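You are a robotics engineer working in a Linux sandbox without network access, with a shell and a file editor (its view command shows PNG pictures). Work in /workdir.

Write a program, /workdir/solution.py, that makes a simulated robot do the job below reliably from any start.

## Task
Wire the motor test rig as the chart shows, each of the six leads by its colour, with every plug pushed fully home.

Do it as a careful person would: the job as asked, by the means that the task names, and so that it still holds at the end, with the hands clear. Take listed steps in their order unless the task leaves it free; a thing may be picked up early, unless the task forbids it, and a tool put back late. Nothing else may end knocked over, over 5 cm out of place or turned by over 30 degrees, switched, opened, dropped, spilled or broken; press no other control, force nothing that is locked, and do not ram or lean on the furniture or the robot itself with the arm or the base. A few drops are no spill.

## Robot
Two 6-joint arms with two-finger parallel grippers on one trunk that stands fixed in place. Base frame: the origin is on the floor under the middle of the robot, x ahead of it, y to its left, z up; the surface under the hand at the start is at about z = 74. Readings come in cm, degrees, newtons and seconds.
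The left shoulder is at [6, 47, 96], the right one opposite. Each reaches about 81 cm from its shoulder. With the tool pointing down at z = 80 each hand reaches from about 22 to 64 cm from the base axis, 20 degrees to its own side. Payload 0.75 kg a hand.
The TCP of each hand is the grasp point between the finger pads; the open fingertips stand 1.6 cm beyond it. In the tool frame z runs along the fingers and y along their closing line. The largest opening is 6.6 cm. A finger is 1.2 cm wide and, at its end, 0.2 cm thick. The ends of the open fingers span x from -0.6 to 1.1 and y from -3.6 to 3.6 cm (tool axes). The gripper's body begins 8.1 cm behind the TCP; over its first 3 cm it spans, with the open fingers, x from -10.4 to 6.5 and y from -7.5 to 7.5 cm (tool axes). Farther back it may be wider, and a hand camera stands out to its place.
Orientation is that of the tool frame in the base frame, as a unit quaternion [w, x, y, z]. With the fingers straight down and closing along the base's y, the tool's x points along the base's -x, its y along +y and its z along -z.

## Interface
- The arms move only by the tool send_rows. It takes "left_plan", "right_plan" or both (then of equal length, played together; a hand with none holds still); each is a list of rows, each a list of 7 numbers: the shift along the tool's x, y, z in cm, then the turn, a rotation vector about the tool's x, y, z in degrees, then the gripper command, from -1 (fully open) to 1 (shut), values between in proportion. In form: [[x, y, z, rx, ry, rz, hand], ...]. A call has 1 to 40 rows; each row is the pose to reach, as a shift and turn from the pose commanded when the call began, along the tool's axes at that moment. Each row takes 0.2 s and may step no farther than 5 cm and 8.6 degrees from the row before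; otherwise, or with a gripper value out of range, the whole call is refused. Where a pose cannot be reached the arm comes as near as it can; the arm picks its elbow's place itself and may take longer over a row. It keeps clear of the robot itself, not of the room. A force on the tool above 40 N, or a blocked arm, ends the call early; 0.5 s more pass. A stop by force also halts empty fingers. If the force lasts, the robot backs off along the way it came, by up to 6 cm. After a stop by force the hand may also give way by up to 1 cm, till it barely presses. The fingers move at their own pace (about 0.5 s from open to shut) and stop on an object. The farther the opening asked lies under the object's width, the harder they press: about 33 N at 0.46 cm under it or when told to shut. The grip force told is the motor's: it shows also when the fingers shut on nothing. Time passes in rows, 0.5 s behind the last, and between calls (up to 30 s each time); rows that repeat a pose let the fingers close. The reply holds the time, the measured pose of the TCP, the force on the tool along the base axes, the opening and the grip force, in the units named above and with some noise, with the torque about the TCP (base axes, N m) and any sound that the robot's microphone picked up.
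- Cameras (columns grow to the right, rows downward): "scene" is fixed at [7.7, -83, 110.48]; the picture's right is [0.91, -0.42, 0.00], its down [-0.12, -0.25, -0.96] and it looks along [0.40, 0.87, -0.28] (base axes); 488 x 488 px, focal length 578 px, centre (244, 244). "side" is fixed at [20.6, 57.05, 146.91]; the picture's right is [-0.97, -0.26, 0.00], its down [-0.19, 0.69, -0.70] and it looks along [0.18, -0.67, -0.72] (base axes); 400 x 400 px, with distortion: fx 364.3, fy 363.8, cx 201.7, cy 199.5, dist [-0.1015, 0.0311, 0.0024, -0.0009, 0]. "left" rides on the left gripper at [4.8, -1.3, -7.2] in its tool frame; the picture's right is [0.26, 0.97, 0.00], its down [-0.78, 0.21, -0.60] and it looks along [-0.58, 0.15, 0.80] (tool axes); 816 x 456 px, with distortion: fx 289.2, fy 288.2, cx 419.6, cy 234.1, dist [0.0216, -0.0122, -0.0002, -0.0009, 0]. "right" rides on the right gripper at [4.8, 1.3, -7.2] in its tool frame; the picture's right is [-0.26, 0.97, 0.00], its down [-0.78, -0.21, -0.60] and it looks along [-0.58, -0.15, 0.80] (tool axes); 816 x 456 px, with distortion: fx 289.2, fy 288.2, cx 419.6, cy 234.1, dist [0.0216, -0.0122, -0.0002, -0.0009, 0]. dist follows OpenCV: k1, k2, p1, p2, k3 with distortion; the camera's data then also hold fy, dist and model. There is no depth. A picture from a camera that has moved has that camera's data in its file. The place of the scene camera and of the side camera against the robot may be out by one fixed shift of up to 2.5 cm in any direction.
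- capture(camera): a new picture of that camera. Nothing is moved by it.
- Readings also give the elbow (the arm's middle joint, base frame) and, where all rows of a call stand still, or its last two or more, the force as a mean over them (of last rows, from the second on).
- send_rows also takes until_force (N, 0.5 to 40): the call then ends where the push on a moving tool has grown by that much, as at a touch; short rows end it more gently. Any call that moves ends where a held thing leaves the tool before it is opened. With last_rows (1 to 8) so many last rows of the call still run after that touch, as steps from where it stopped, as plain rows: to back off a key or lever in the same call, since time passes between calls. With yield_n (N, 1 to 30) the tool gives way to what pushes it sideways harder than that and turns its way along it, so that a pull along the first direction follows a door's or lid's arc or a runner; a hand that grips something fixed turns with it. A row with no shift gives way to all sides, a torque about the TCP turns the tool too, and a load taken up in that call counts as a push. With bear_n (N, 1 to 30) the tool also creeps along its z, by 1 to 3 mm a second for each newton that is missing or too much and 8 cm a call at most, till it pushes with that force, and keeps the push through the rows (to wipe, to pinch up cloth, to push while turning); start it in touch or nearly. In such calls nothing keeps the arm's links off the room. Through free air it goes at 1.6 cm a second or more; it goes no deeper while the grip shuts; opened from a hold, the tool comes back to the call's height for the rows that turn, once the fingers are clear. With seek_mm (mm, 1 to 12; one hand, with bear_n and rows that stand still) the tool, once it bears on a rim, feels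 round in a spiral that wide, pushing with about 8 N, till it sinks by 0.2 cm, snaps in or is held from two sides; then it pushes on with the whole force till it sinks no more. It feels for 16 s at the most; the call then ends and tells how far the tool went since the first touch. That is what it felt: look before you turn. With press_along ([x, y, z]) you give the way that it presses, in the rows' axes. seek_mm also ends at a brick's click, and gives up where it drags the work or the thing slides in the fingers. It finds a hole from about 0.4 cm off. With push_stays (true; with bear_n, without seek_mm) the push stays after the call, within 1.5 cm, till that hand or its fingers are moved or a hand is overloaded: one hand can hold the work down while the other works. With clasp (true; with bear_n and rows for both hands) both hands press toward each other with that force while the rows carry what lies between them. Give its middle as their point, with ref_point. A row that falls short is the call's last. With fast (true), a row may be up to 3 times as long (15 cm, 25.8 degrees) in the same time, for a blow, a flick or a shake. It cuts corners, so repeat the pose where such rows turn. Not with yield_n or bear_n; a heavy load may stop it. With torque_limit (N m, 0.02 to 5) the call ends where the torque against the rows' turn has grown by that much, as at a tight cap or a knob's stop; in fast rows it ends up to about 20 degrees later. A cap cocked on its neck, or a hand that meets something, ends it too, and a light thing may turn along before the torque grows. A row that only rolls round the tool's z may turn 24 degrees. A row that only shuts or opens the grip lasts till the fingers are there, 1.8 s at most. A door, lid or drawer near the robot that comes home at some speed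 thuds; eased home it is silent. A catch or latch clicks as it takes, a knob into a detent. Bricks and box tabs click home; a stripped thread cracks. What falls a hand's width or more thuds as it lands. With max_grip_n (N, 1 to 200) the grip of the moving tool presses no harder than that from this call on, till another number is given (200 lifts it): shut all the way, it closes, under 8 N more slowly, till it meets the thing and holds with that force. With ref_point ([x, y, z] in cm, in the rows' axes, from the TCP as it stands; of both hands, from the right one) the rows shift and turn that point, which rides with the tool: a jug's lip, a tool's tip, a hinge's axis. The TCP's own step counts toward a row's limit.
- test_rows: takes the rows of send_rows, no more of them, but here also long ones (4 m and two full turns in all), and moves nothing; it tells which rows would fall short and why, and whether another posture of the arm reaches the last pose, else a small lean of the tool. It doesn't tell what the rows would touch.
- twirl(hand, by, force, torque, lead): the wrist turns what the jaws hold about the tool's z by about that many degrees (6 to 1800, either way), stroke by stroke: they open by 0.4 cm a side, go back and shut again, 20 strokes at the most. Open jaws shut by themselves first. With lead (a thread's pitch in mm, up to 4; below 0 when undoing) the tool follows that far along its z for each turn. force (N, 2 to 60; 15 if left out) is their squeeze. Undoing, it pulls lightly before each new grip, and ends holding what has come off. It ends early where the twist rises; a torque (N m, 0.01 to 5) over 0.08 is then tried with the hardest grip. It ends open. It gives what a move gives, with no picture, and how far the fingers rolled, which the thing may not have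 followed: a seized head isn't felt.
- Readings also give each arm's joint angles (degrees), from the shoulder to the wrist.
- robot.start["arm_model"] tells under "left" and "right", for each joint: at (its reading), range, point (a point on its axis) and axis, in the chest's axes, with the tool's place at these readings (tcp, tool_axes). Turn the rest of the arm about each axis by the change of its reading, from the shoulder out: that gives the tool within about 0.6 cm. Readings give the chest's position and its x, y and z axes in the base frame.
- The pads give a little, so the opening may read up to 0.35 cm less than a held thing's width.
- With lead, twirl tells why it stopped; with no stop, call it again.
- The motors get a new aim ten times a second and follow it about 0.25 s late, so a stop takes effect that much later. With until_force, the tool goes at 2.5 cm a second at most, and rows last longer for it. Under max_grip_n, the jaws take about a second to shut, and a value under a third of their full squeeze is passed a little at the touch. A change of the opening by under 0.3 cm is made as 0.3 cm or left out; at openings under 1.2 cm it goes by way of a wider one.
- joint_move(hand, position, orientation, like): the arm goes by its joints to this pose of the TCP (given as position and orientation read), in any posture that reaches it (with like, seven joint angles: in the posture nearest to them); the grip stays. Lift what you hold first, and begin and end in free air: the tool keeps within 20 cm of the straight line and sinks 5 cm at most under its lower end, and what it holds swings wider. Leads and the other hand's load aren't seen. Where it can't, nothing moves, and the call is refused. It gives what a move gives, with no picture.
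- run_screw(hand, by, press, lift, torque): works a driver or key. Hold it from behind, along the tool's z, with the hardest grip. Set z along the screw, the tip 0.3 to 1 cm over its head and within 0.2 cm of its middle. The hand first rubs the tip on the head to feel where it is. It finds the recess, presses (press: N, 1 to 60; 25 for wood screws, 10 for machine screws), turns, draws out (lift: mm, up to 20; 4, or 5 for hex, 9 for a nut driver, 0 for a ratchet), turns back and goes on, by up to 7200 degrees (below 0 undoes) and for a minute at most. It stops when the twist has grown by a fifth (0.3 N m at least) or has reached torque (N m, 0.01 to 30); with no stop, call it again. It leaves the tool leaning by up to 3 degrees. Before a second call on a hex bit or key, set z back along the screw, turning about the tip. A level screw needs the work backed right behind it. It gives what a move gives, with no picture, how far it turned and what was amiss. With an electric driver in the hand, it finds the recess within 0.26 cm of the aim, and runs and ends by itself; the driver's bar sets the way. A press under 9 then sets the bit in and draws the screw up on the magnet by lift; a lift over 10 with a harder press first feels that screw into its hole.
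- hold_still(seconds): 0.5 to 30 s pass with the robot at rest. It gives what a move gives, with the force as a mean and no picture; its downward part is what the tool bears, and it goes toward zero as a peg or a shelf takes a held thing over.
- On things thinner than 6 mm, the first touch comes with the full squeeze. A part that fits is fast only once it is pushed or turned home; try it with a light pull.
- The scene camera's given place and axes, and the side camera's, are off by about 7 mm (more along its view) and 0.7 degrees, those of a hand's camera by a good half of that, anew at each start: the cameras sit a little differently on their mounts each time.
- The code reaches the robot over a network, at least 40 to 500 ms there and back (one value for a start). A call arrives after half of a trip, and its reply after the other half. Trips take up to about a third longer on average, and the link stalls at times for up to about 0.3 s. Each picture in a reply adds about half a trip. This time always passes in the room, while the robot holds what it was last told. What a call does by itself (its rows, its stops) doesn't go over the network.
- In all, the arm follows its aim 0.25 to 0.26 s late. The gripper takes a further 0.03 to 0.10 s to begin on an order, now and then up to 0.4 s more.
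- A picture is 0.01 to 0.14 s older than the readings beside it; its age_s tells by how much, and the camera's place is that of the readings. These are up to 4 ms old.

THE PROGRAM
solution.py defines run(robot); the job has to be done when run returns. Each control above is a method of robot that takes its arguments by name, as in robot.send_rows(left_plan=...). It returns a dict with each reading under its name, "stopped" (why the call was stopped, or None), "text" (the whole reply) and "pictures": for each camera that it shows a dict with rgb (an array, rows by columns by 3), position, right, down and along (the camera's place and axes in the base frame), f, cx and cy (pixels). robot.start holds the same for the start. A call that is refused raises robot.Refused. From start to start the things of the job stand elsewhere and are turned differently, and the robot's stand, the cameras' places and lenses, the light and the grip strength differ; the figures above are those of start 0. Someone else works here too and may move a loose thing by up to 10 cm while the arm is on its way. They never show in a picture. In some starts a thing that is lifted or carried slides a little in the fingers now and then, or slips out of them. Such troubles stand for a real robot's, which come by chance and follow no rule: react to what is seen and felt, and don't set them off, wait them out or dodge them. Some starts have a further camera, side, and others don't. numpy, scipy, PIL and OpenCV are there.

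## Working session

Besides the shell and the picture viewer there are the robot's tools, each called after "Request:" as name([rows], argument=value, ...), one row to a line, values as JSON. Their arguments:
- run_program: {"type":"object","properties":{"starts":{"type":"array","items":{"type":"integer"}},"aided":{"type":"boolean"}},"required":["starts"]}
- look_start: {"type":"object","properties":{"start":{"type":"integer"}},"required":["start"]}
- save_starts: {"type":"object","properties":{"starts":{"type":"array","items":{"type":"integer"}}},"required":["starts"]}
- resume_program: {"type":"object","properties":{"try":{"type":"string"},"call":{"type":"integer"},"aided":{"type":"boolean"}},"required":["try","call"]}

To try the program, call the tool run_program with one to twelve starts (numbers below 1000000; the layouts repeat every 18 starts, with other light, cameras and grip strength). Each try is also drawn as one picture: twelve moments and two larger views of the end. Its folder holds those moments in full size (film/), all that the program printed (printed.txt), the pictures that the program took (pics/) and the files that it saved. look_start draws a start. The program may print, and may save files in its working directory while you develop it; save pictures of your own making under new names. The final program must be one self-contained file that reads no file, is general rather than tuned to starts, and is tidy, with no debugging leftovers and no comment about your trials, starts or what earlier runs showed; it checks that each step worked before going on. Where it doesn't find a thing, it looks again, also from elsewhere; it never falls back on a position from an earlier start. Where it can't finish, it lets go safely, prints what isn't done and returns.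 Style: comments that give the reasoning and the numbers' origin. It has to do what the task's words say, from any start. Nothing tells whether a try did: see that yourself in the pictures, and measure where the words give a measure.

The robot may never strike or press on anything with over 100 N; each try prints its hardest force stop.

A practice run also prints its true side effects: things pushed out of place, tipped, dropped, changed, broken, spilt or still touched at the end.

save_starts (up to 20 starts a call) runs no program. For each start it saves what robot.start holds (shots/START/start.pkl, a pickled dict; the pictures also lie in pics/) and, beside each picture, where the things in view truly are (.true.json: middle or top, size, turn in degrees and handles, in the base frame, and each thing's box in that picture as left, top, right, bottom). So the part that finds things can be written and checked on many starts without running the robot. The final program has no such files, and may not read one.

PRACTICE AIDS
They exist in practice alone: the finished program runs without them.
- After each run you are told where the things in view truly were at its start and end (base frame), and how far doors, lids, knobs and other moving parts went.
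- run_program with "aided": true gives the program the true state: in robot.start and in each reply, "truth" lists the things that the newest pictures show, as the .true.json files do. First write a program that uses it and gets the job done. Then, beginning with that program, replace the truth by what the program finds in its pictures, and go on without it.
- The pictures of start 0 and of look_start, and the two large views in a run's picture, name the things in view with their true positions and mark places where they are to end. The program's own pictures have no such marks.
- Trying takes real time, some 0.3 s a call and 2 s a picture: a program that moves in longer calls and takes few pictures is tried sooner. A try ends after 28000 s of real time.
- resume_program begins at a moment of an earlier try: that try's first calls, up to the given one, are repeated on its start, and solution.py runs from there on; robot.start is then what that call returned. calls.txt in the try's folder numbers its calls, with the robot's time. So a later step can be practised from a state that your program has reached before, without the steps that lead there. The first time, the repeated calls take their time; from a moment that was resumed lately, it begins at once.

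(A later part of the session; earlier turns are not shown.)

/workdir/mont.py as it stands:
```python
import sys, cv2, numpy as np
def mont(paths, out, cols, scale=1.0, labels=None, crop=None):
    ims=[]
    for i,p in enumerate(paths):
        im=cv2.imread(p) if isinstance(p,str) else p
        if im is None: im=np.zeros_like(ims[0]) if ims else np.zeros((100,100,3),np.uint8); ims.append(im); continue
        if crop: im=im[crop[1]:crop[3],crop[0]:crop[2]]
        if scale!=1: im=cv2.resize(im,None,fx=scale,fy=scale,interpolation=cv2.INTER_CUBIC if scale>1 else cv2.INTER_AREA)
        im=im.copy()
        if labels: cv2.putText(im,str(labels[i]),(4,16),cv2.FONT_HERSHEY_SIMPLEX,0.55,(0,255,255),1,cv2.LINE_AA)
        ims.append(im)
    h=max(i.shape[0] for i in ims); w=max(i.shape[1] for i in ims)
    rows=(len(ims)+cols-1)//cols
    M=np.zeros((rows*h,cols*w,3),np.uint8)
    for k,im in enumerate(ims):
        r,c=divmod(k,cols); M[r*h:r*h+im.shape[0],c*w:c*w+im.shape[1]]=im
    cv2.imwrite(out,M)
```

View /workdir/v/a.png

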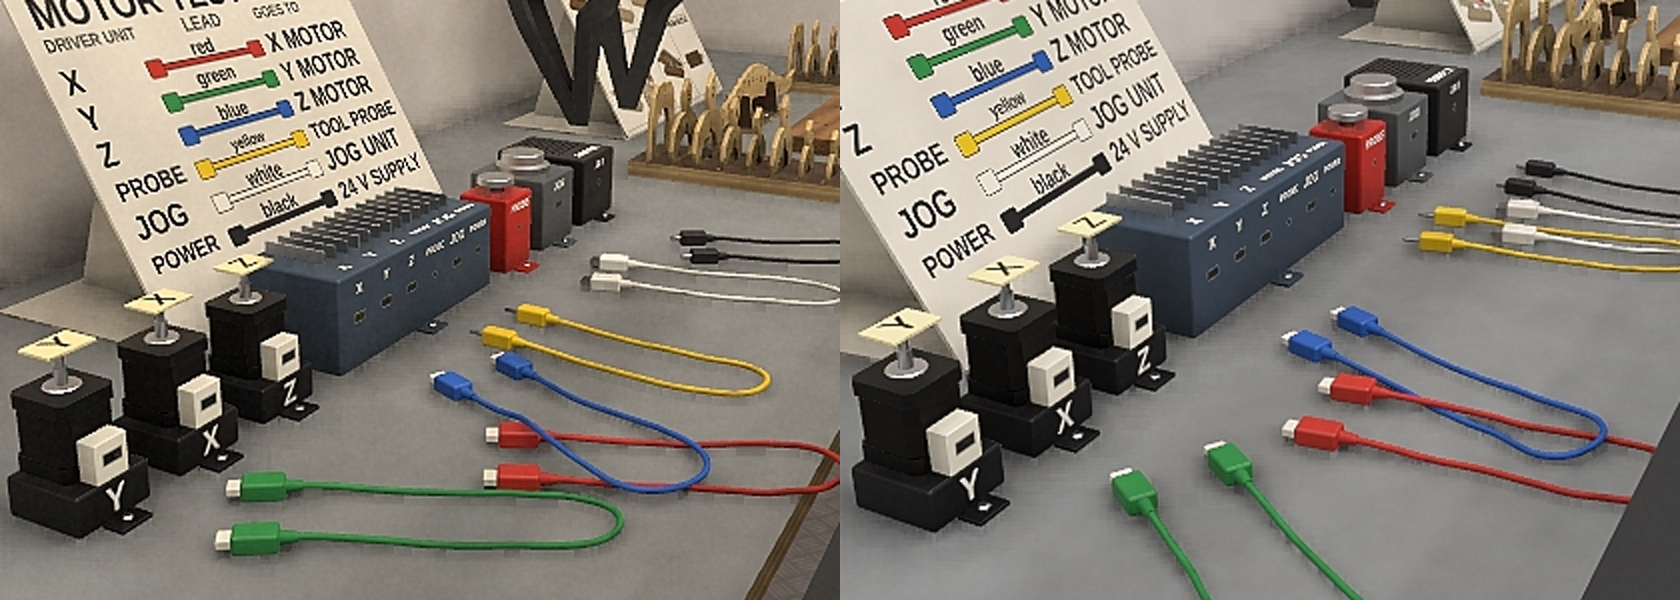

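```bash
cd /workdir; cat > solution.py <<'EOF'
import numpy as np, time, pickle, os, sys
from scipy.spatial.transform import Rotation as Rot
def q2R(q): return Rot.from_quat([q[1],q[2],q[3],q[0]]).as_matrix()
DOWN=np.diag([-1.,1,-1])
def toolR(yaw=0,pitch=0): return Rot.from_euler('z',yaw,degrees=True).as_matrix()@Rot.from_euler('y',-pitch,degrees=True).as_matrix()@DOWN
def run(robot):
    print(os.getcwd(), sys.version, os.cpu_count(), [a for a in dir(robot) if not a.startswith('_')])
    s=robot.start
    cmd={h:[np.array(s[h+'_position']),q2R(s[h+'_orientation'])] for h in('left','right')}
    def go(h,p,R,g=-1,**kw):
        p0,R0=cmd[h]; d=R0.T@(np.array(p)-p0); rv=Rot.from_matrix(R0.T@R).as_rotvec(degrees=True)
        n=int(max(1,np.ceil(np.linalg.norm(d)/3),np.ceil(np.linalg.norm(rv)/7)))
        rows=[list(d*k/n)+list(rv*k/n)+[g] for k in range(1,n+1)]
        t=time.time()
        r=getattr(robot,'send_rows')(**{h+'_plan':rows},**kw)
        cmd[h]=[np.array(p,float),R]
        e=Rot.from_matrix(q2R(r[h+'_orientation'])@R.T).as_rotvec(degrees=True)
        print('go',p,'err',np.round(np.array(r[h+'_position'])-p,2),np.round(e,1),r[h+'_wrist_force'],list(r['pictures']),round(time.time()-t,2),r['time_s'])
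        return r
    def cap(c):
        t=time.time(); r=robot.capture(camera=c); print('cap',round(time.time()-t,2),list(r['pictures']),r.get('time_s')); return r
    r=go('left',[35,10,95],toolR()); print(r['text']); print(r.keys())
    r=cap('left'); print(r['text']); print(r.keys())
    go('right',[35,-35,100],toolR())
    for p,pit in (([40,10,85],0),([42,20,82],0),([46,20,80],15),([46,10,80],15),([46,0,80],15),([46,-8,80],30)):
        go('left',p,toolR(0,pit)); cap('left')
    go('left',[35,20,95],toolR())
    for p,pit in (([42,-10,85],0),([46,-10,80],15),([46,-20,80],15),([46,-30,80],15),([42,-35,80],0),([38,-20,78],0)):
        go('right',p,toolR(0,pit)); cap('right')
    r=go('right',[35,-30,90],toolR(),g=1); cap('right')
    print(r['text'])
EOF
```

```text
(no output)
```

Request:
run_program(starts=[0], aided=true)

```text
start 0: the program ran to its end; ended at 29 s after 30 calls; force stops 1, the hardest at 54 N; side effects: none; picture: runs/003_start0/film.png
truly, at the start (base frame, cm): red lead middle [28.5, 16.4, 74.3]; red plug middle [40.5, 16.6, 74.6], turned -103.0 degrees; red plug middle [39.3, 11.1, 74.6], turned -103.0 degrees; green lead middle [31.8, 25.3, 74.3]; green plug middle [43.6, 27.2, 74.6], turned -94.0 degrees; green plug middle [43.2, 21.6, 74.6], turned -94.0 degrees; blue lead middle [34.4, -3.6, 74.5]; blue plug middle [43.2, 4.6, 74.6], turned -64.0 degrees; blue plug middle [45.7, -0.1, 74.6], turned -57.0 degrees; yellow lead middle [33.6, -7.5, 74.5]; yellow plug middle [46.1, -9.4, 74.6], turned -112.0 degrees; yellow plug middle [43.0, -14.6, 74.6], turned -108.0 degrees; white lead middle [32.7, -15.5, 74.3]; white plug middle [43.7, -20.1, 74.6], turned -126.0 degrees; white plug middle [40.4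, -24.6, 74.6], turned -126.0 degrees; black lead middle [32.4, -33.3, 74.3]
truly, at the end (base frame, cm): red lead middle [28.5, 16.4, 74.3]; red plug middle [40.5, 16.6, 74.6], turned -103.0 degrees; red plug middle [39.3, 11.1, 74.6], turned -103.0 degrees; green lead middle [31.8, 25.3, 74.3]; green plug middle [43.6, 27.2, 74.6], turned -94.0 degrees; green plug middle [43.2, 21.6, 74.6], turned -94.0 degrees; blue lead middle [34.4, -3.6, 74.5]; blue plug middle [43.2, 4.6, 74.6], turned -64.0 degrees; blue plug middle [45.7, -0.1, 74.6], turned -57.0 degrees; yellow lead middle [33.6, -7.5, 74.5]; yellow plug middle [46.1, -9.4, 74.6], turned -112.0 degrees; yellow plug middle [43.0, -14.6, 74.6], turned -108.0 degrees; white lead middle [32.7, -15.5, 74.3]; white plug middle [43.7, -20.1, 74.6], turned -126.0 degrees; white plug middle [40.4, -24.6, 74.6], turned -126.0 degrees; black lead middle [32.4, -33.3, 74.3]
['stopped', 'text', 'taken', 'truth', 'pictures'])
go [35, -35, 100] err [ 0.23  0.19 -0.14] [0.1 0.7 0.1] [5.9, 2.3, 1.7] [] 1.09 3.8
go [40, 10, 85] err [-0.18  0.12  0.17] [0.3 0.6 0.1] [-4.3, 5.8, 1.3] [] 0.93 5.3
cap 1.01 ['left'] None
go [42, 20, 82] err [-0.04 -0.12 -0.76] [0.5 1.4 0.2] [7.1, -6.0, -2.5] [] 1.01 7.1
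cap 0.86 ['left'] None
go [46, 20, 80] err [ 0.14 -0.21  0.43] [-0.7  0.2  0.4] [2.3, -1.1, 2.0] [] 0.81 8.7
cap 0.9 ['left'] None
go [46, 10, 80] err [-0.24  0.09  0.12] [-0.2  0.3 -0.1] [-4.9, 5.9, 0.2] [] 0.97 10.5
cap 0.94 ['left'] None
go [46, 0, 80] err [-0.09  0.05  0.12] [ 0.1  0.3 -0.2] [-8.3, 10.6, 1.0] [] 0.96 12.3
cap 0.88 ['left'] None
go [46, -8, 80] err [-0.16  3.77  2.51] [-1.7  7.3 -0.7] [-15.6, 24.6, 5.7] [] 0.69 13.7
cap 0.93 ['left'] None
go [35, 20, 95] err [  9.2  -20.16 -18.93] [  3.3 -16.1  -0.8] [0.6, 0.0, 2.3] [] 0.86 15.3
go [42, -10, 85] err [-0.48 -2.46  1.44] [-0.8  1.3  1.8] [-15.5, -19.9, 14.6] [] 1.85 18.0
cap 0.91 ['right'] None
go [46, -10, 80] err [-4.11 -2.38  6.47] [-0.9 14.8  2.3] [-15.8, -19.6, 27.4] [] 0.72 19.2
cap 0.85 ['right'] None
go [46, -20, 80] err [-3.93 -1.51  4.22] [-0.5 14.4 -0.1] [6.6, 4.5, -1.4] [] 1.14 21.0
cap 0.91 ['right'] None
go [46, -30, 80] err [-3.98 -1.49  4.4 ] [-0.1 14.4 -0. ] [7.0, 2.6, -1.7] [] 0.96 22.8
cap 1.0 ['right'] None
go [42, -35, 80] err [-3.58 -1.4   5.47] [-0.1 13.6 -0.1] [5.8, 2.2, -2.6] [] 0.82 24.4
cap 1.16 ['right'] None
go [38, -20, 78] err [-4.31 -1.7   7.07] [-0.2 13.2  0.2] [-4.5, -4.1, 0.2] [] 1.17 26.6
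cap 1.16 ['right'] None
go [35, -30, 90] err [-1.44 -1.5   6.64] [-0.2 14.4  0.1] [1.5, -0.1, -3.1] [] 1.2 28.9
cap 1.18 ['right'] None
time_s: 28.9
left_position: [44.19, -0.31, 76.25]
left_orientation: [0.145, 0.002, 0.989, 0.028]
left_wrist_force: [2.6, -3.4, 6.0]
left_ft_torque: [-0.12, 0.06, 0.08]
left_finger_gap: 6.6
left_gripper_force: 0.0
left_joint angles: [56.1, 63.8, 0.0, 42.8, -16.9, 67.6, 61.6]
left_elbow: [22.51, 22.5, 103.88]
right_position: [33.56, -31.5, 96.64]
right_orientation: [-0.125, -0.001, 0.992, -0.002]
right_wrist_force: [1.5, -0.1, -3.1]
right_ft_torque: [0.12, -0.14, -0.06]
right_finger_gap: 0.0
right_gripper_force: 26.6
right_joint angles: [25.6, 3.3, 0.0, 105.4, 5.9, 84.5, 24.2]
right_elbow: [12.88, -43.7, 125.59]
right joints allow a turn about the tool's z of: [150.0, -200.0]
chest position: [-0.01, 0.01, 96.01]
chest axes: [[1.0, 0.0, 0.0001], [0.0, 1.0, 0.0], [-0.0001, 0.0, 1.0]]
stops so far: 1, the hardest at 54 N
```

```bash
cd /workdir; ls -R runs/003_start0 | head -80; head -c 3500 runs/003_start0/printed.txt; head -c 1500 runs/003_start0/calls.txt
```

```text
runs/003_start0:
calls.txt
film
film.png
pics
printed.txt
solution.py

runs/003_start0/film:
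00_0s.png
01_5s.png
02_5s.png
03_11s.png
04_11s.png
05_18s.png
06_18s.png
07_23s.png
08_23s.png
09_29s.png
10_29s.png
11_29s.png

runs/003_start0/pics:
000_left.json
000_left.png
000_right.json
000_right.png
000_scene.json
000_scene.png
000_side.json
000_side.png
002_left.json
002_left.png
006_left.json
006_left.png
008_left.json
008_left.png
010_left.json
010_left.png
013_left.json
013_left.png
015_left.json
015_left.png
017_left.json
017_left.png
021_right.json
021_right.png
023_right.json
023_right.png
025_right.json
025_right.png
027_right.json
027_right.png
030_right.json
030_right.png
032_right.json
032_right.png
035_right.json
035_right.png
/workdir/runs/003_start0 3.13.15 (main, Aug  5 2026, 12:25:43) [GCC 15.3.0] 2 ['Refused', 'start']
go [35, 10, 95] err [ 0.07 -0.05  0.54] [-0.5 -0.1  0.2] [0.9, -1.2, 3.1] [] 0.94 1.7
time_s: 1.7
left_position: [35.07, 9.95, 95.54]
left_orientation: [0.001, -0.002, 1.0, -0.004]
left_wrist_force: [0.9, -1.2, 3.1]
left_ft_torque: [0.15, 0.01, -0.01]
left_finger_gap: 6.6
left_gripper_force: 0.1
left_joint angles: [51.8, 23.6, 0.0, 77.0, 0.2, 79.0, 51.9]
left_elbow: [16.79, 33.31, 121.11]
right_position: [35.07, -22.61, 108.38]
right_orientation: [-0.006, -0.002, 1.0, -0.003]
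right_wrist_force: [0.9, 1.0, 0.5]
right_ft_torque: [-0.05, 0.12, 0.01]
right_finger_gap: 6.6
right_gripper_force: 0.1
right_joint angles: [39.9, 4.6, 0.0, 79.8, 0.2, 96.3, 39.6]
right_elbow: [12.41, -41.7, 125.4]
left joints allow a turn about the tool's z of: [220.0, -120.0]
chest position: [-0.0, 0.01, 95.99]
chest axes: [[1.0, 0.0, 0.0], [0.0, 1.0, 0.0], [0.0, 0.0, 1.0]]
dict_keys(['stopped', 'text', 'time_s', 'left_position', 'left_orientation', 'left_wrist_force', 'left_ft_torque', 'left_finger_gap', 'left_gripper_force', 'left_joint angles', 'left_elbow', 'right_position', 'right_orientation', 'right_wrist_force', 'right_ft_torque', 'right_finger_gap', 'right_gripper_force', 'right_joint angles', 'right_elbow', "left joints allow a turn about the tool's z of", 'chest position', 'chest axes', 'truth', 'pictures'])
cap 0.88 ['left'] None
taken
dict_keys(['stopped', 'text', 'taken', 'truth', 'pictures'])
go [35, -35, 100] err [ 0.23  0.19 -0.14] [0.1 0.7 0.1] [5.9, 2.3, 1.7] [] 1.09 3.8
go [40, 10, 85] err [-0.18  0.12  0.17] [0.3 0.6 0.1] [-4.3, 5.8, 1.3] [] 0.93 5.3
cap 1.01 ['left'] None
go [42, 20, 82] err [-0.04 -0.12 -0.76] [0.5 1.4 0.2] [7.1, -6.0, -2.5] [] 1.01 7.1
cap 0.86 ['left'] None
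go [46, 20, 80] err [ 0.14 -0.21  0.43] [-0.7  0.2  0.4] [2.3, -1.1, 2.0] [] 0.81 8.7
cap 0.9 ['left'] None
go [46, 10, 80] err [-0.24  0.09  0.12] [-0.2  0.3 -0.1] [-4.9, 5.9, 0.2] [] 0.97 10.5
cap 0.94 ['left'] None
go [46, 0, 80] err [-0.09  0.05  0.12] [ 0.1  0.3 -0.2] [-8.3, 10.6, 1.0] [] 0.96 12.3
cap 0.88 ['left'] None
go [46, -8, 80] err [-0.16  3.77  2.51] [-1.7  7.3 -0.7] [-15.6, 24.6, 5.7] [] 0.69 13.7
cap 0.93 ['left'] None
go [35, 20, 95] err [  9.2  -20.16 -18.93] [  3.3 -16.1  -0.8] [0.6, 0.0, 2.3] [] 0.86 15.3
go [42, -10, 85] err [-0.48 -2.46  1.44] [-0.8  1.3  1.8] [-15.5, -19.9, 14.6] [] 1.85 18.0
cap 0.91 ['right'] None
go [46, -10, 80] err [-4.11 -2.38  6.47] [-0.9 14.8  2.3] [-15.8, -19.6, 27.4] [] 0.72 19.2
cap 0.85 ['right'] None
go [46, -20, 80] err [-3.93 -1.51  4.22] [-0.5 14.4 -0.1] [6.6, 4.5, -1.4] [] 1.14 21.0
cap 0.91 ['right'] None
go [46, -30, 80] err [-3.98 -1.49  4.4 ] [-0.1 14.4 -0. ] [7.0, 2.6, -1.7] [] 0.96 22.8
cap 1.0 ['right'] None
go [42, -35, 80] err [-3.58 -1.4   5.47] [-0.1 13.6 -0.1] [5.8, 2.2, -2.6] [] 0.82 24.4
cap 1.16 ['right'] None
go [38, -20, 78] err [-4.31 -1.7   7.07] [-0.2 13.2  0.2] [-4.5, -4.1, 0.2] [] 1.17 26.6
cap 1.16 ['right'] None
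go [35, -30, 90] err [-1.44 -1.5   6.64] [-0.2 14.4  0.1] [1.5, -0.1, -3.1] [] 1.2 28.9
cap 1.18 ['right'] None
time_s: 28.9
left_position: [44.19, -0.31, 76.25]
left_orientation: [0.145, 0.002, 0.989, 0.028]
left_wrist_force: [2.6, -3.4, 6.0]
left_ft_torque: [-0.12, 0.06, 0.08]
left_finger_gap: 6.6
left_gripper_force: 0.0
left_joint angles: [56.1, 63.8, 0.0, 42.8, -16.9, 67.6, 61.6]
left_elbow: [22.51, 22.5, 103.88]
right_position: [33.56, -31.5, 96.64]
right_orientation: [-0.125, -01 1.7 s send_rows
2 1.9 s capture
3 3.8 s send_rows
4 5.3 s send_rows
5 5.5 s capture
6 7.1 s send_rows
7 7.3 s capture
8 8.7 s send_rows
9 8.9 s capture
10 10.5 s send_rows
11 10.7 s capture
12 12.3 s send_rows
13 12.5 s capture
14 13.7 s send_rows
15 13.9 s capture
16 15.3 s send_rows
17 18.0 s send_rows
18 18.2 s capture
19 19.2 s send_rows
20 19.4 s capture
21 21.0 s send_rows
22 21.2 s capture
23 22.8 s send_rows
24 23.0 s capture
25 24.4 s send_rows
26 24.6 s capture
27 26.6 s send_rows
28 26.8 s capture
29 28.9 s send_rows
30 29.1 s capture
```

View /workdir/runs/003_start0/film.png

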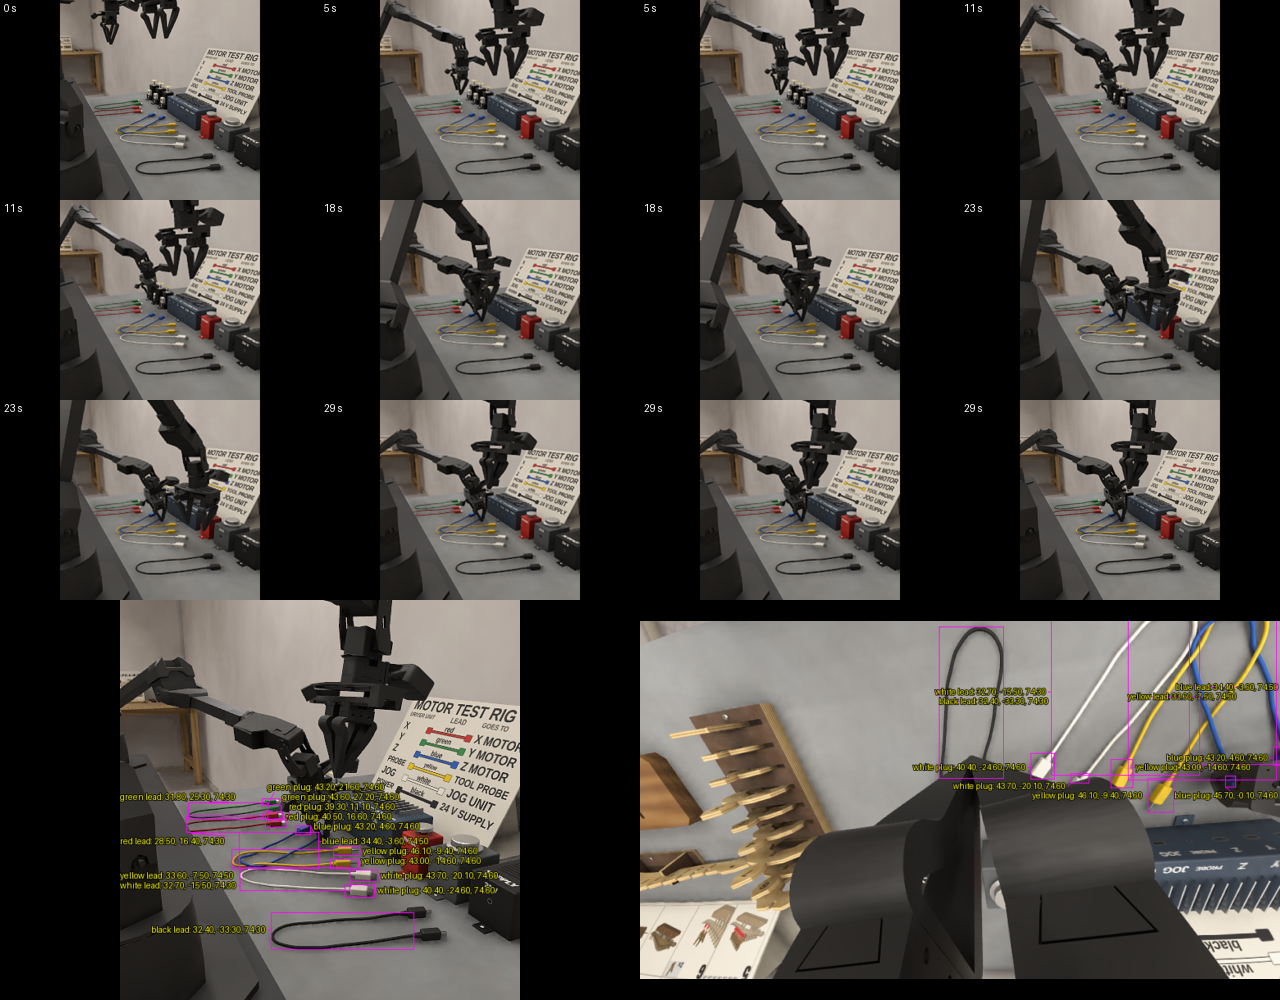

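```bash
cd /workdir; python3 -c "
from mont import *
import glob
f=sorted(glob.glob('runs/003_start0/pics/*_left.png'))[2:]
mont(f,'v/a.png',2,1.0,[x[-12:-4] for x in f])
f=sorted(glob.glob('runs/003_start0/pics/*_right.png'))[2:]
mont(f,'v/b.png',2,1.0,[x[-12:-4] for x in f])
"
```

```text
(no output)
```

View /workdir/v/a.png

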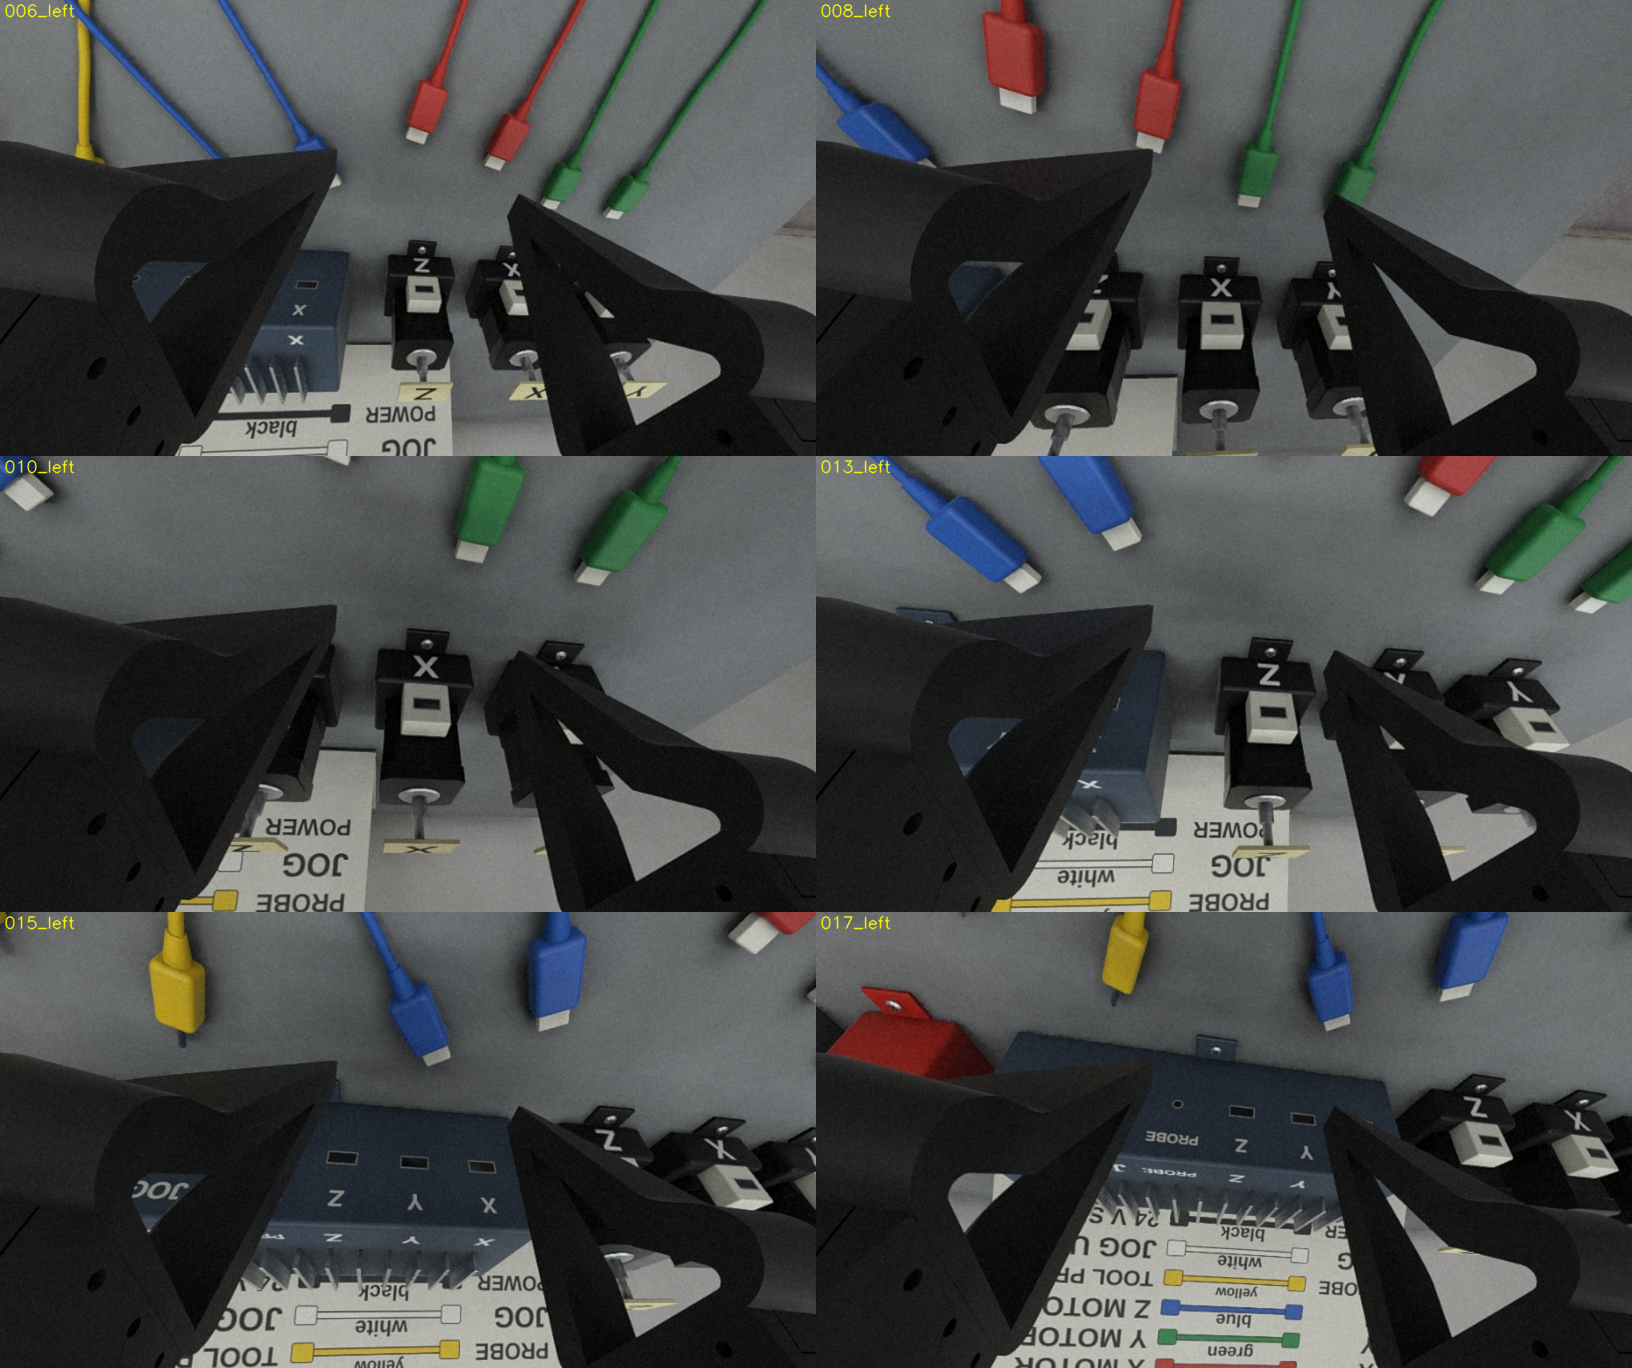

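View /workdir/v/b.png

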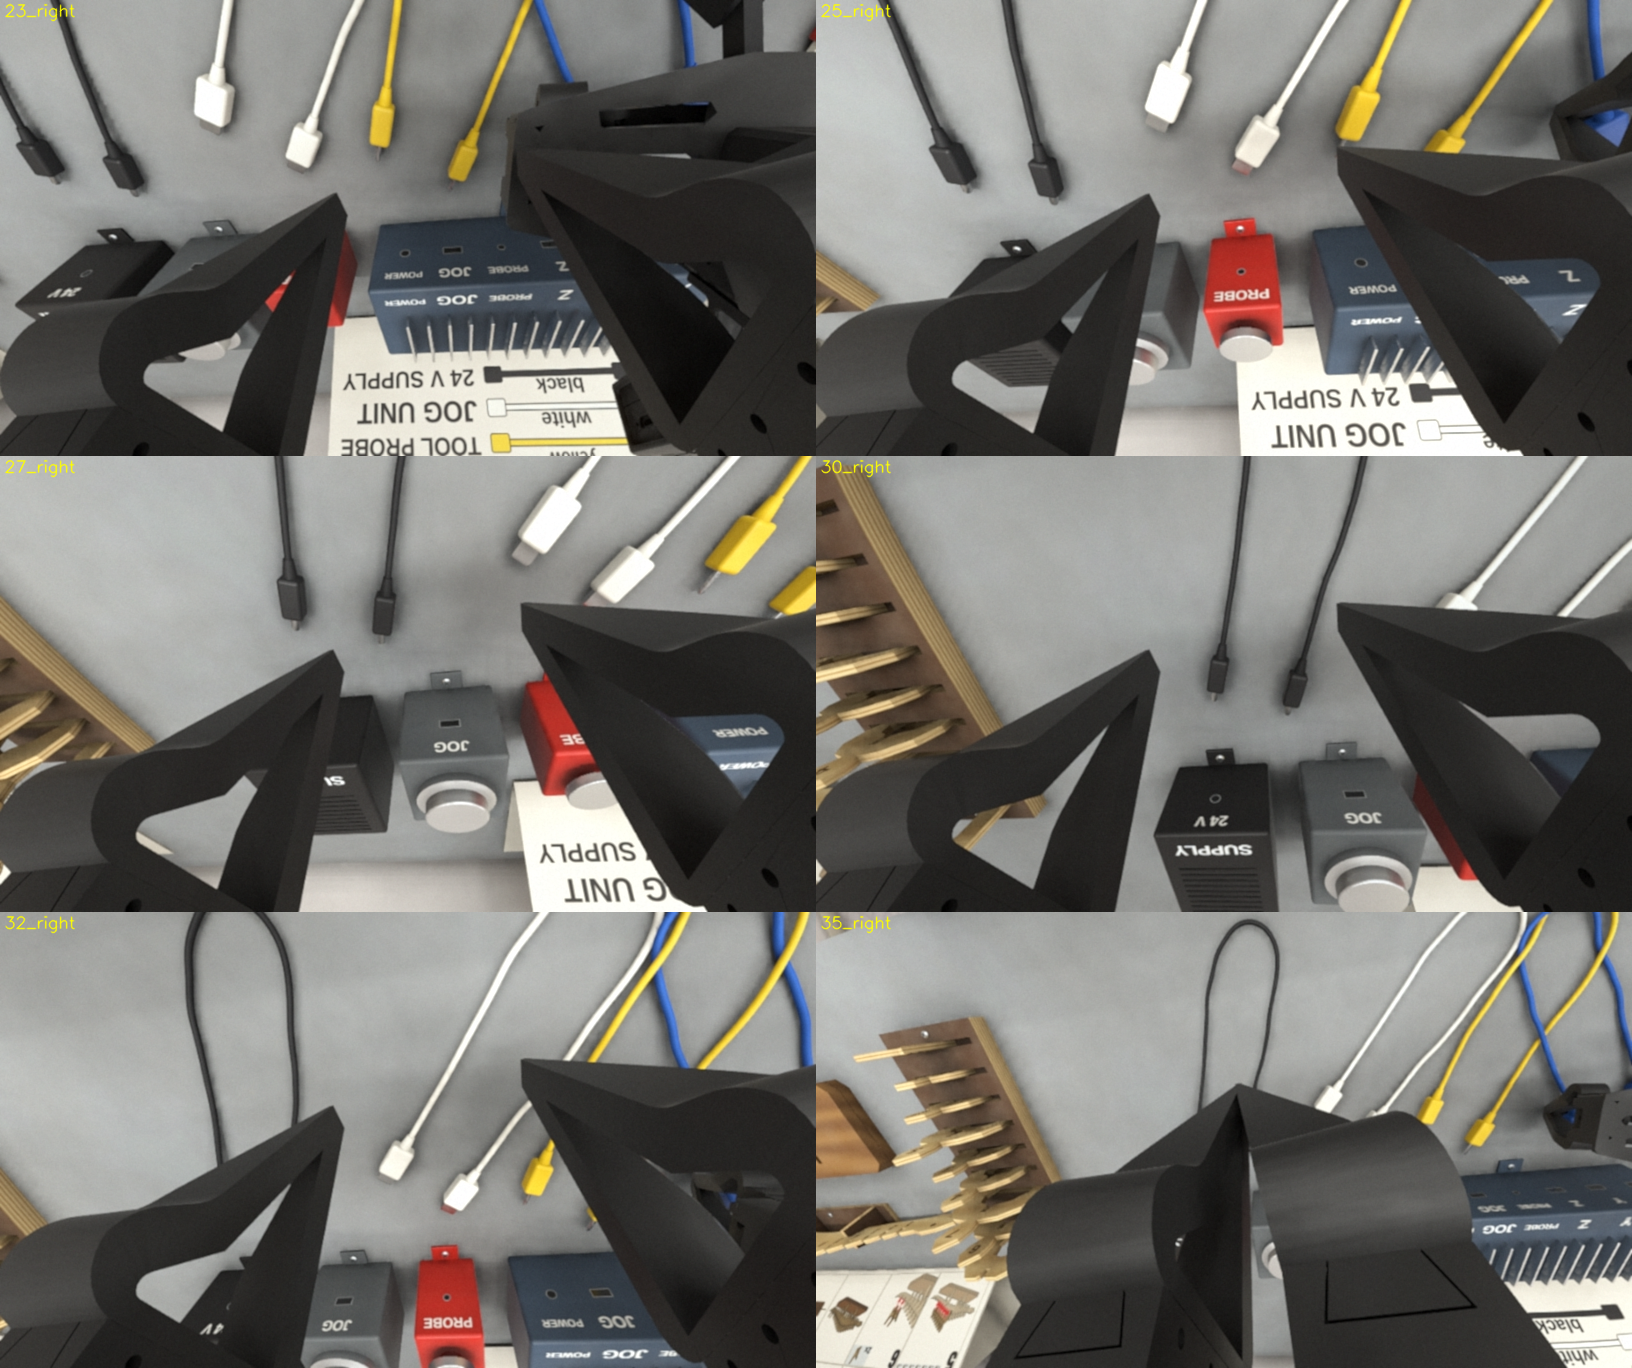

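```bash
cd /workdir; mkdir -p dev; mv mont.py dev/; cat > dev/kin0.py <<'EOF'
import pickle, numpy as np
from scipy.spatial.transform import Rotation as Rot
np.set_printoptions(precision=3,suppress=True,linewidth=160)
for s in (0,5):
  d=pickle.load(open(f'shots/{s}/start.pkl','rb'))
  for h in ('left','right'):
    m=d['arm_model'][h]
    P=np.array(m['point']);A=np.array(m['axis']);q=np.array(m['at']);tcp=np.array(m['tcp']);T=np.array(m['tool_axes']).T
    # go to zero configuration
    for j in range(6,-1,-1):
        if j==2: continue
        R=Rot.from_rotvec(A[j]/np.linalg.norm(A[j])*np.radians(-q[j])).as_matrix()
        for k in range(j+1,7): P[k]=P[j]+R@(P[k]-P[j]); A[k]=R@A[k]
        tcp=P[j]+R@(tcp-P[j]); T=R@T
    print(s,h);print(np.c_[P,A]);print(tcp);print(T)
    pic=d['pictures'][h]; qq=d[h+'_orientation']; R=Rot.from_quat([*qq[1:],qq[0]]).as_matrix()
    print('cam in tool',R.T@(pic['position']-d[h+'_position']),R.T@pic['right'],R.T@pic['down'],R.T@pic['along'],pic['f'],pic['cx'],pic['cy'],pic['dist'])
EOF
python3 dev/kin0.py
```

```text
0 left
[[ 6.    47.    -4.8    0.     0.    -1.   ]
 [ 6.    47.     0.    -0.     1.     0.   ]
 [ 6.    47.     0.     0.     0.     0.   ]
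 [11.952 46.999 29.996 -0.     1.     0.   ]
 [11.951 46.997 49.994 -0.    -0.    -1.   ]
 [11.951 47.001 59.996 -0.     1.    -0.   ]
 [11.948 47.004 70.468 -0.     0.    -1.   ]]
[11.941 47.006 79.969]
[[ 1.     0.001 -0.001]
 [-0.001  1.    -0.   ]
 [ 0.001  0.     1.   ]]
cam in tool [ 4.758 -1.337 -7.261] [ 0.257  0.966 -0.001] [-0.777  0.206 -0.595] [-0.574  0.153  0.804] 289.2 419.6 234.1 [ 0.022 -0.012 -0.    -0.001  0.   ]
0 right
[[  6.    -47.     -4.81    0.      0.      1.   ]
 [  6.    -47.      0.      0.      1.      0.   ]
 [  6.    -47.      0.      0.      0.      0.   ]
 [ 11.958 -47.002  29.996   0.      1.      0.   ]
 [ 11.946 -46.993  49.993  -0.     -0.      1.   ]
 [ 11.945 -47.     59.988   0.      1.     -0.   ]
 [ 11.943 -46.998  70.469  -0.      0.      1.   ]]
[ 11.935 -47.     79.97 ]
[[ 1.    -0.001 -0.001]
 [ 0.001  1.     0.   ]
 [ 0.001 -0.     1.   ]]
cam in tool [ 4.781  1.256 -7.181] [-0.256  0.967 -0.001] [-0.776 -0.206 -0.596] [-0.576 -0.152  0.803] 289.2 419.6 234.1 [ 0.022 -0.012 -0.    -0.001  0.   ]
5 left
[[ 6.    47.    -4.8    0.     0.    -1.   ]
 [ 6.    47.     0.     0.     1.     0.   ]
 [ 6.    47.     0.     0.     0.     0.   ]
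 [11.952 46.999 29.999  0.     1.    -0.   ]
 [11.947 46.998 50.005  0.    -0.    -1.   ]
 [11.955 46.999 59.997 -0.     1.    -0.   ]
 [11.955 47.    70.469  0.    -0.    -1.   ]]
[11.945 46.993 79.97 ]
[[ 1.     0.001 -0.001]
 [-0.001  1.     0.   ]
 [ 0.001 -0.     1.   ]]
cam in tool [ 4.862 -1.366 -7.256] [ 0.258  0.966 -0.002] [-0.776  0.206 -0.596] [-0.576  0.155  0.803] 289.2 419.6 234.1 [ 0.022 -0.012 -0.    -0.001  0.   ]
5 right
[[  6.    -47.     -4.8     0.      0.      1.   ]
 [  6.    -47.      0.      0.      1.      0.   ]
 [  6.    -47.      0.      0.      0.      0.   ]
 [ 11.956 -47.     29.995   0.      1.     -0.   ]
 [ 11.959 -47.     49.993   0.      0.      1.   ]
 [ 11.96  -47.001  59.992  -0.      1.     -0.   ]
 [ 11.952 -47.     70.463   0.      0.      1.   ]]
[ 11.949 -47.     79.964]
[[ 1.    -0.001 -0.001]
 [ 0.001  1.     0.   ]
 [ 0.001  0.     1.   ]]
cam in tool [ 4.799  1.241 -7.189] [-0.256  0.967  0.   ] [-0.777 -0.205 -0.595] [-0.575 -0.153  0.804] 289.2 419.6 234.1 [ 0.022 -0.012 -0.    -0.001  0.   ]
```

Request:
save_starts(starts=[18,19,20,21,22,23,36,37,38,39,1000,1001,5003,77777])

```text
shots/18: start.pkl, pics/000_scene.true.json, pics/000_right.true.json, pics/000_left.true.json, pics/000_side.true.json
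shots/19: start.pkl, pics/000_scene.true.json, pics/000_right.true.json, pics/000_left.true.json, pics/000_side.true.json
shots/20: start.pkl, pics/000_scene.true.json, pics/000_right.true.json, pics/000_left.true.json, pics/000_side.true.json
shots/21: start.pkl, pics/000_scene.true.json, pics/000_right.true.json, pics/000_left.true.json, pics/000_side.true.json
shots/22: start.pkl, pics/000_scene.true.json, pics/000_right.true.json, pics/000_left.true.json, pics/000_side.true.json
shots/23: start.pkl, pics/000_scene.true.json, pics/000_right.true.json, pics/000_left.true.json, pics/000_side.true.json
shots/36: start.pkl, pics/000_scene.true.json, pics/000_right.true.json, pics/000_left.true.json, pics/000_side.true.json
shots/37: start.pkl, pics/000_scene.true.json, pics/000_right.true.json, pics/000_left.true.json, pics/000_side.true.json
shots/38: start.pkl, pics/000_scene.true.json, pics/000_right.true.json, pics/000_left.true.json, pics/000_side.true.json
shots/39: start.pkl, pics/000_scene.true.json, pics/000_right.true.json, pics/000_left.true.json, pics/000_side.true.json
shots/1000: start.pkl, pics/000_scene.true.json, pics/000_right.true.json, pics/000_left.true.json, pics/000_side.true.json
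shots/1001: start.pkl, pics/000_scene.true.json, pics/000_right.true.json, pics/000_left.true.json, pics/000_side.true.json
shots/5003: start.pkl, pics/000_scene.true.json, pics/000_right.true.json, pics/000_left.true.json, pics/000_side.true.json
shots/77777: start.pkl, pics/000_scene.true.json, pics/000_right.true.json, pics/000_left.true.json, pics/000_side.true.json
```

```bash
cd /workdir; python3 -c "
import json,glob,pickle,numpy as np
for s in (0,18,36,1,19,37,2,20,38,1000,10,1001,11,5003,17,77777):
    th={}
    for f in glob.glob(f'shots/{s}/pics/*.true.json'):
        for t in json.load(open(f))['things']:
            th[(t['name'],tuple(t.get('centre',[])))]=t
    d=pickle.load(open(f'shots/{s}/start.pkl','rb'))
    print(s,d['left_position'],d['pictures']['left']['f'],d['pictures']['right']['f'],d['pictures']['scene']['position'],' | '.join(f\"{k[0][:2]} {k[1][0]},{k[1][1]},{k[1][2]} {t.get('yaw')}\" for k,t in sorted(th.items())[:6] if 'lead' not in k[0]))
"
cd dev; python3 -c "
from mont import *
L=[1,4,6,9,13,18,19,36,37,1000,5003,77777]
mont([f'../shots/{i}/pics/000_left.png' for i in L],'../v/a.png',3,0.66,L)
"
```

```text
0 [27.79, 7.93, 106.11] 289.2 289.2 [  7.7  -83.   110.48] bl 43.2,4.6,74.6 -64.0 | bl 45.7,-0.1,74.6 -57.0 | gr 43.2,21.6,74.6 -94.0
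18 [33.45, 11.34, 104.92] 289.2 289.2 [ 11.72 -70.16 141.79] bl 43.2,4.6,74.6 -64.0 | bl 45.7,-0.1,74.6 -57.0 | gr 43.2,21.6,74.6 -94.0
36 [34.41, 7.71, 103.43] 289.2 289.2 [ 12.41 -76.01 133.12] bl 43.2,4.6,74.6 -64.0 | bl 45.7,-0.1,74.6 -57.0 | gr 43.2,21.6,74.6 -94.0
1 [33.53, 10.96, 98.61] 289.2 289.2 [ 48.77  62.91 143.37] bl 38.0,-3.6,74.6 -113.0 | bl 40.2,1.6,74.6 -112.0 | gr 36.9,25.1,74.6 -118.0
19 [33.91, 9.64, 101.97] 289.2 289.2 [ 10.05 -81.41 118.17] bl 38.0,-3.6,74.6 -113.0 | bl 40.2,1.6,74.6 -112.0 | gr 36.9,25.1,74.6 -118.0
37 [32.68, 13.37, 105.07] 289.2 289.2 [ 15.17  76.99 105.83] bl 38.0,-3.6,74.6 -113.0 | bl 40.2,1.6,74.6 -112.0 | gr 36.9,25.1,74.6 -118.0
2 [34.74, 5.63, 98.43] 289.2 289.2 [ 16.9  -83.76 136.52] bl 50.0,-7.2,74.6 -105.0 | bl 51.4,-1.8,74.6 -105.0 | gr 40.2,8.4,74.6 -98.0
20 [35.1, 2.61, 101.75] 289.2 289.2 [  7.1  -81.56 133.36] bl 50.0,-7.2,74.6 -105.0 | bl 51.4,-1.8,74.6 -105.0 | gr 40.2,8.4,74.6 -98.0
38 [34.93, 4.21, 98.44] 289.2 289.2 [ 78.36 -71.15 143.67] bl 50.0,-7.2,74.6 -105.0 | bl 51.4,-1.8,74.6 -105.0 | gr 40.2,8.4,74.6 -98.0
1000 [33.69, 24.79, 109.69] 289.2 289.2 [ 15.54  74.15 134.69] bl 39.4,13.4,74.6 -73.0 | bl 41.0,8.1,74.6 -73.0 | gr 41.0,31.5,74.6 -121.0
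10 [31.67, 15.67, 104.33] 289.2 289.2 [ 58.94 -62.32 189.92] bl 39.4,13.4,74.6 -73.0 | bl 41.0,8.1,74.6 -73.0 | gr 41.0,31.5,74.6 -121.0
1001 [34.34, 7.91, 98.53] 289.2 289.2 [ 20.64  66.22 134.21] bl 37.9,-3.4,74.6 -61.0 | bl 38.1,0.9,74.6 -69.0 | gr 36.6,26.0,74.6 -61.0
11 [27.28, 9.57, 105.55] 289.2 289.2 [ 11.89  69.7  121.97] bl 37.9,-3.4,74.6 -61.0 | bl 38.1,0.9,74.6 -69.0 | gr 36.6,26.0,74.6 -61.0
5003 [34.11, 8.92, 98.59] 289.2 289.2 [ 74.51 -55.52 152.26] bl 45.1,2.8,74.6 -90.0 | bl 45.1,8.4,74.6 -90.0 | gr 36.9,18.5,74.6 -109.0
17 [28.51, 4.4, 104.91] 289.2 289.2 [ 14.25  66.53 121.29] bl 45.1,2.8,74.6 -90.0 | bl 45.1,8.4,74.6 -90.0 | gr 36.9,18.5,74.6 -109.0
77777 [34.86, 4.93, 98.51] 289.2 289.2 [ 13.26  67.51 117.57] bl 45.1,2.8,74.6 -90.0 | bl 45.1,8.4,74.6 -90.0 | gr 36.9,18.5,74.6 -109.0
```

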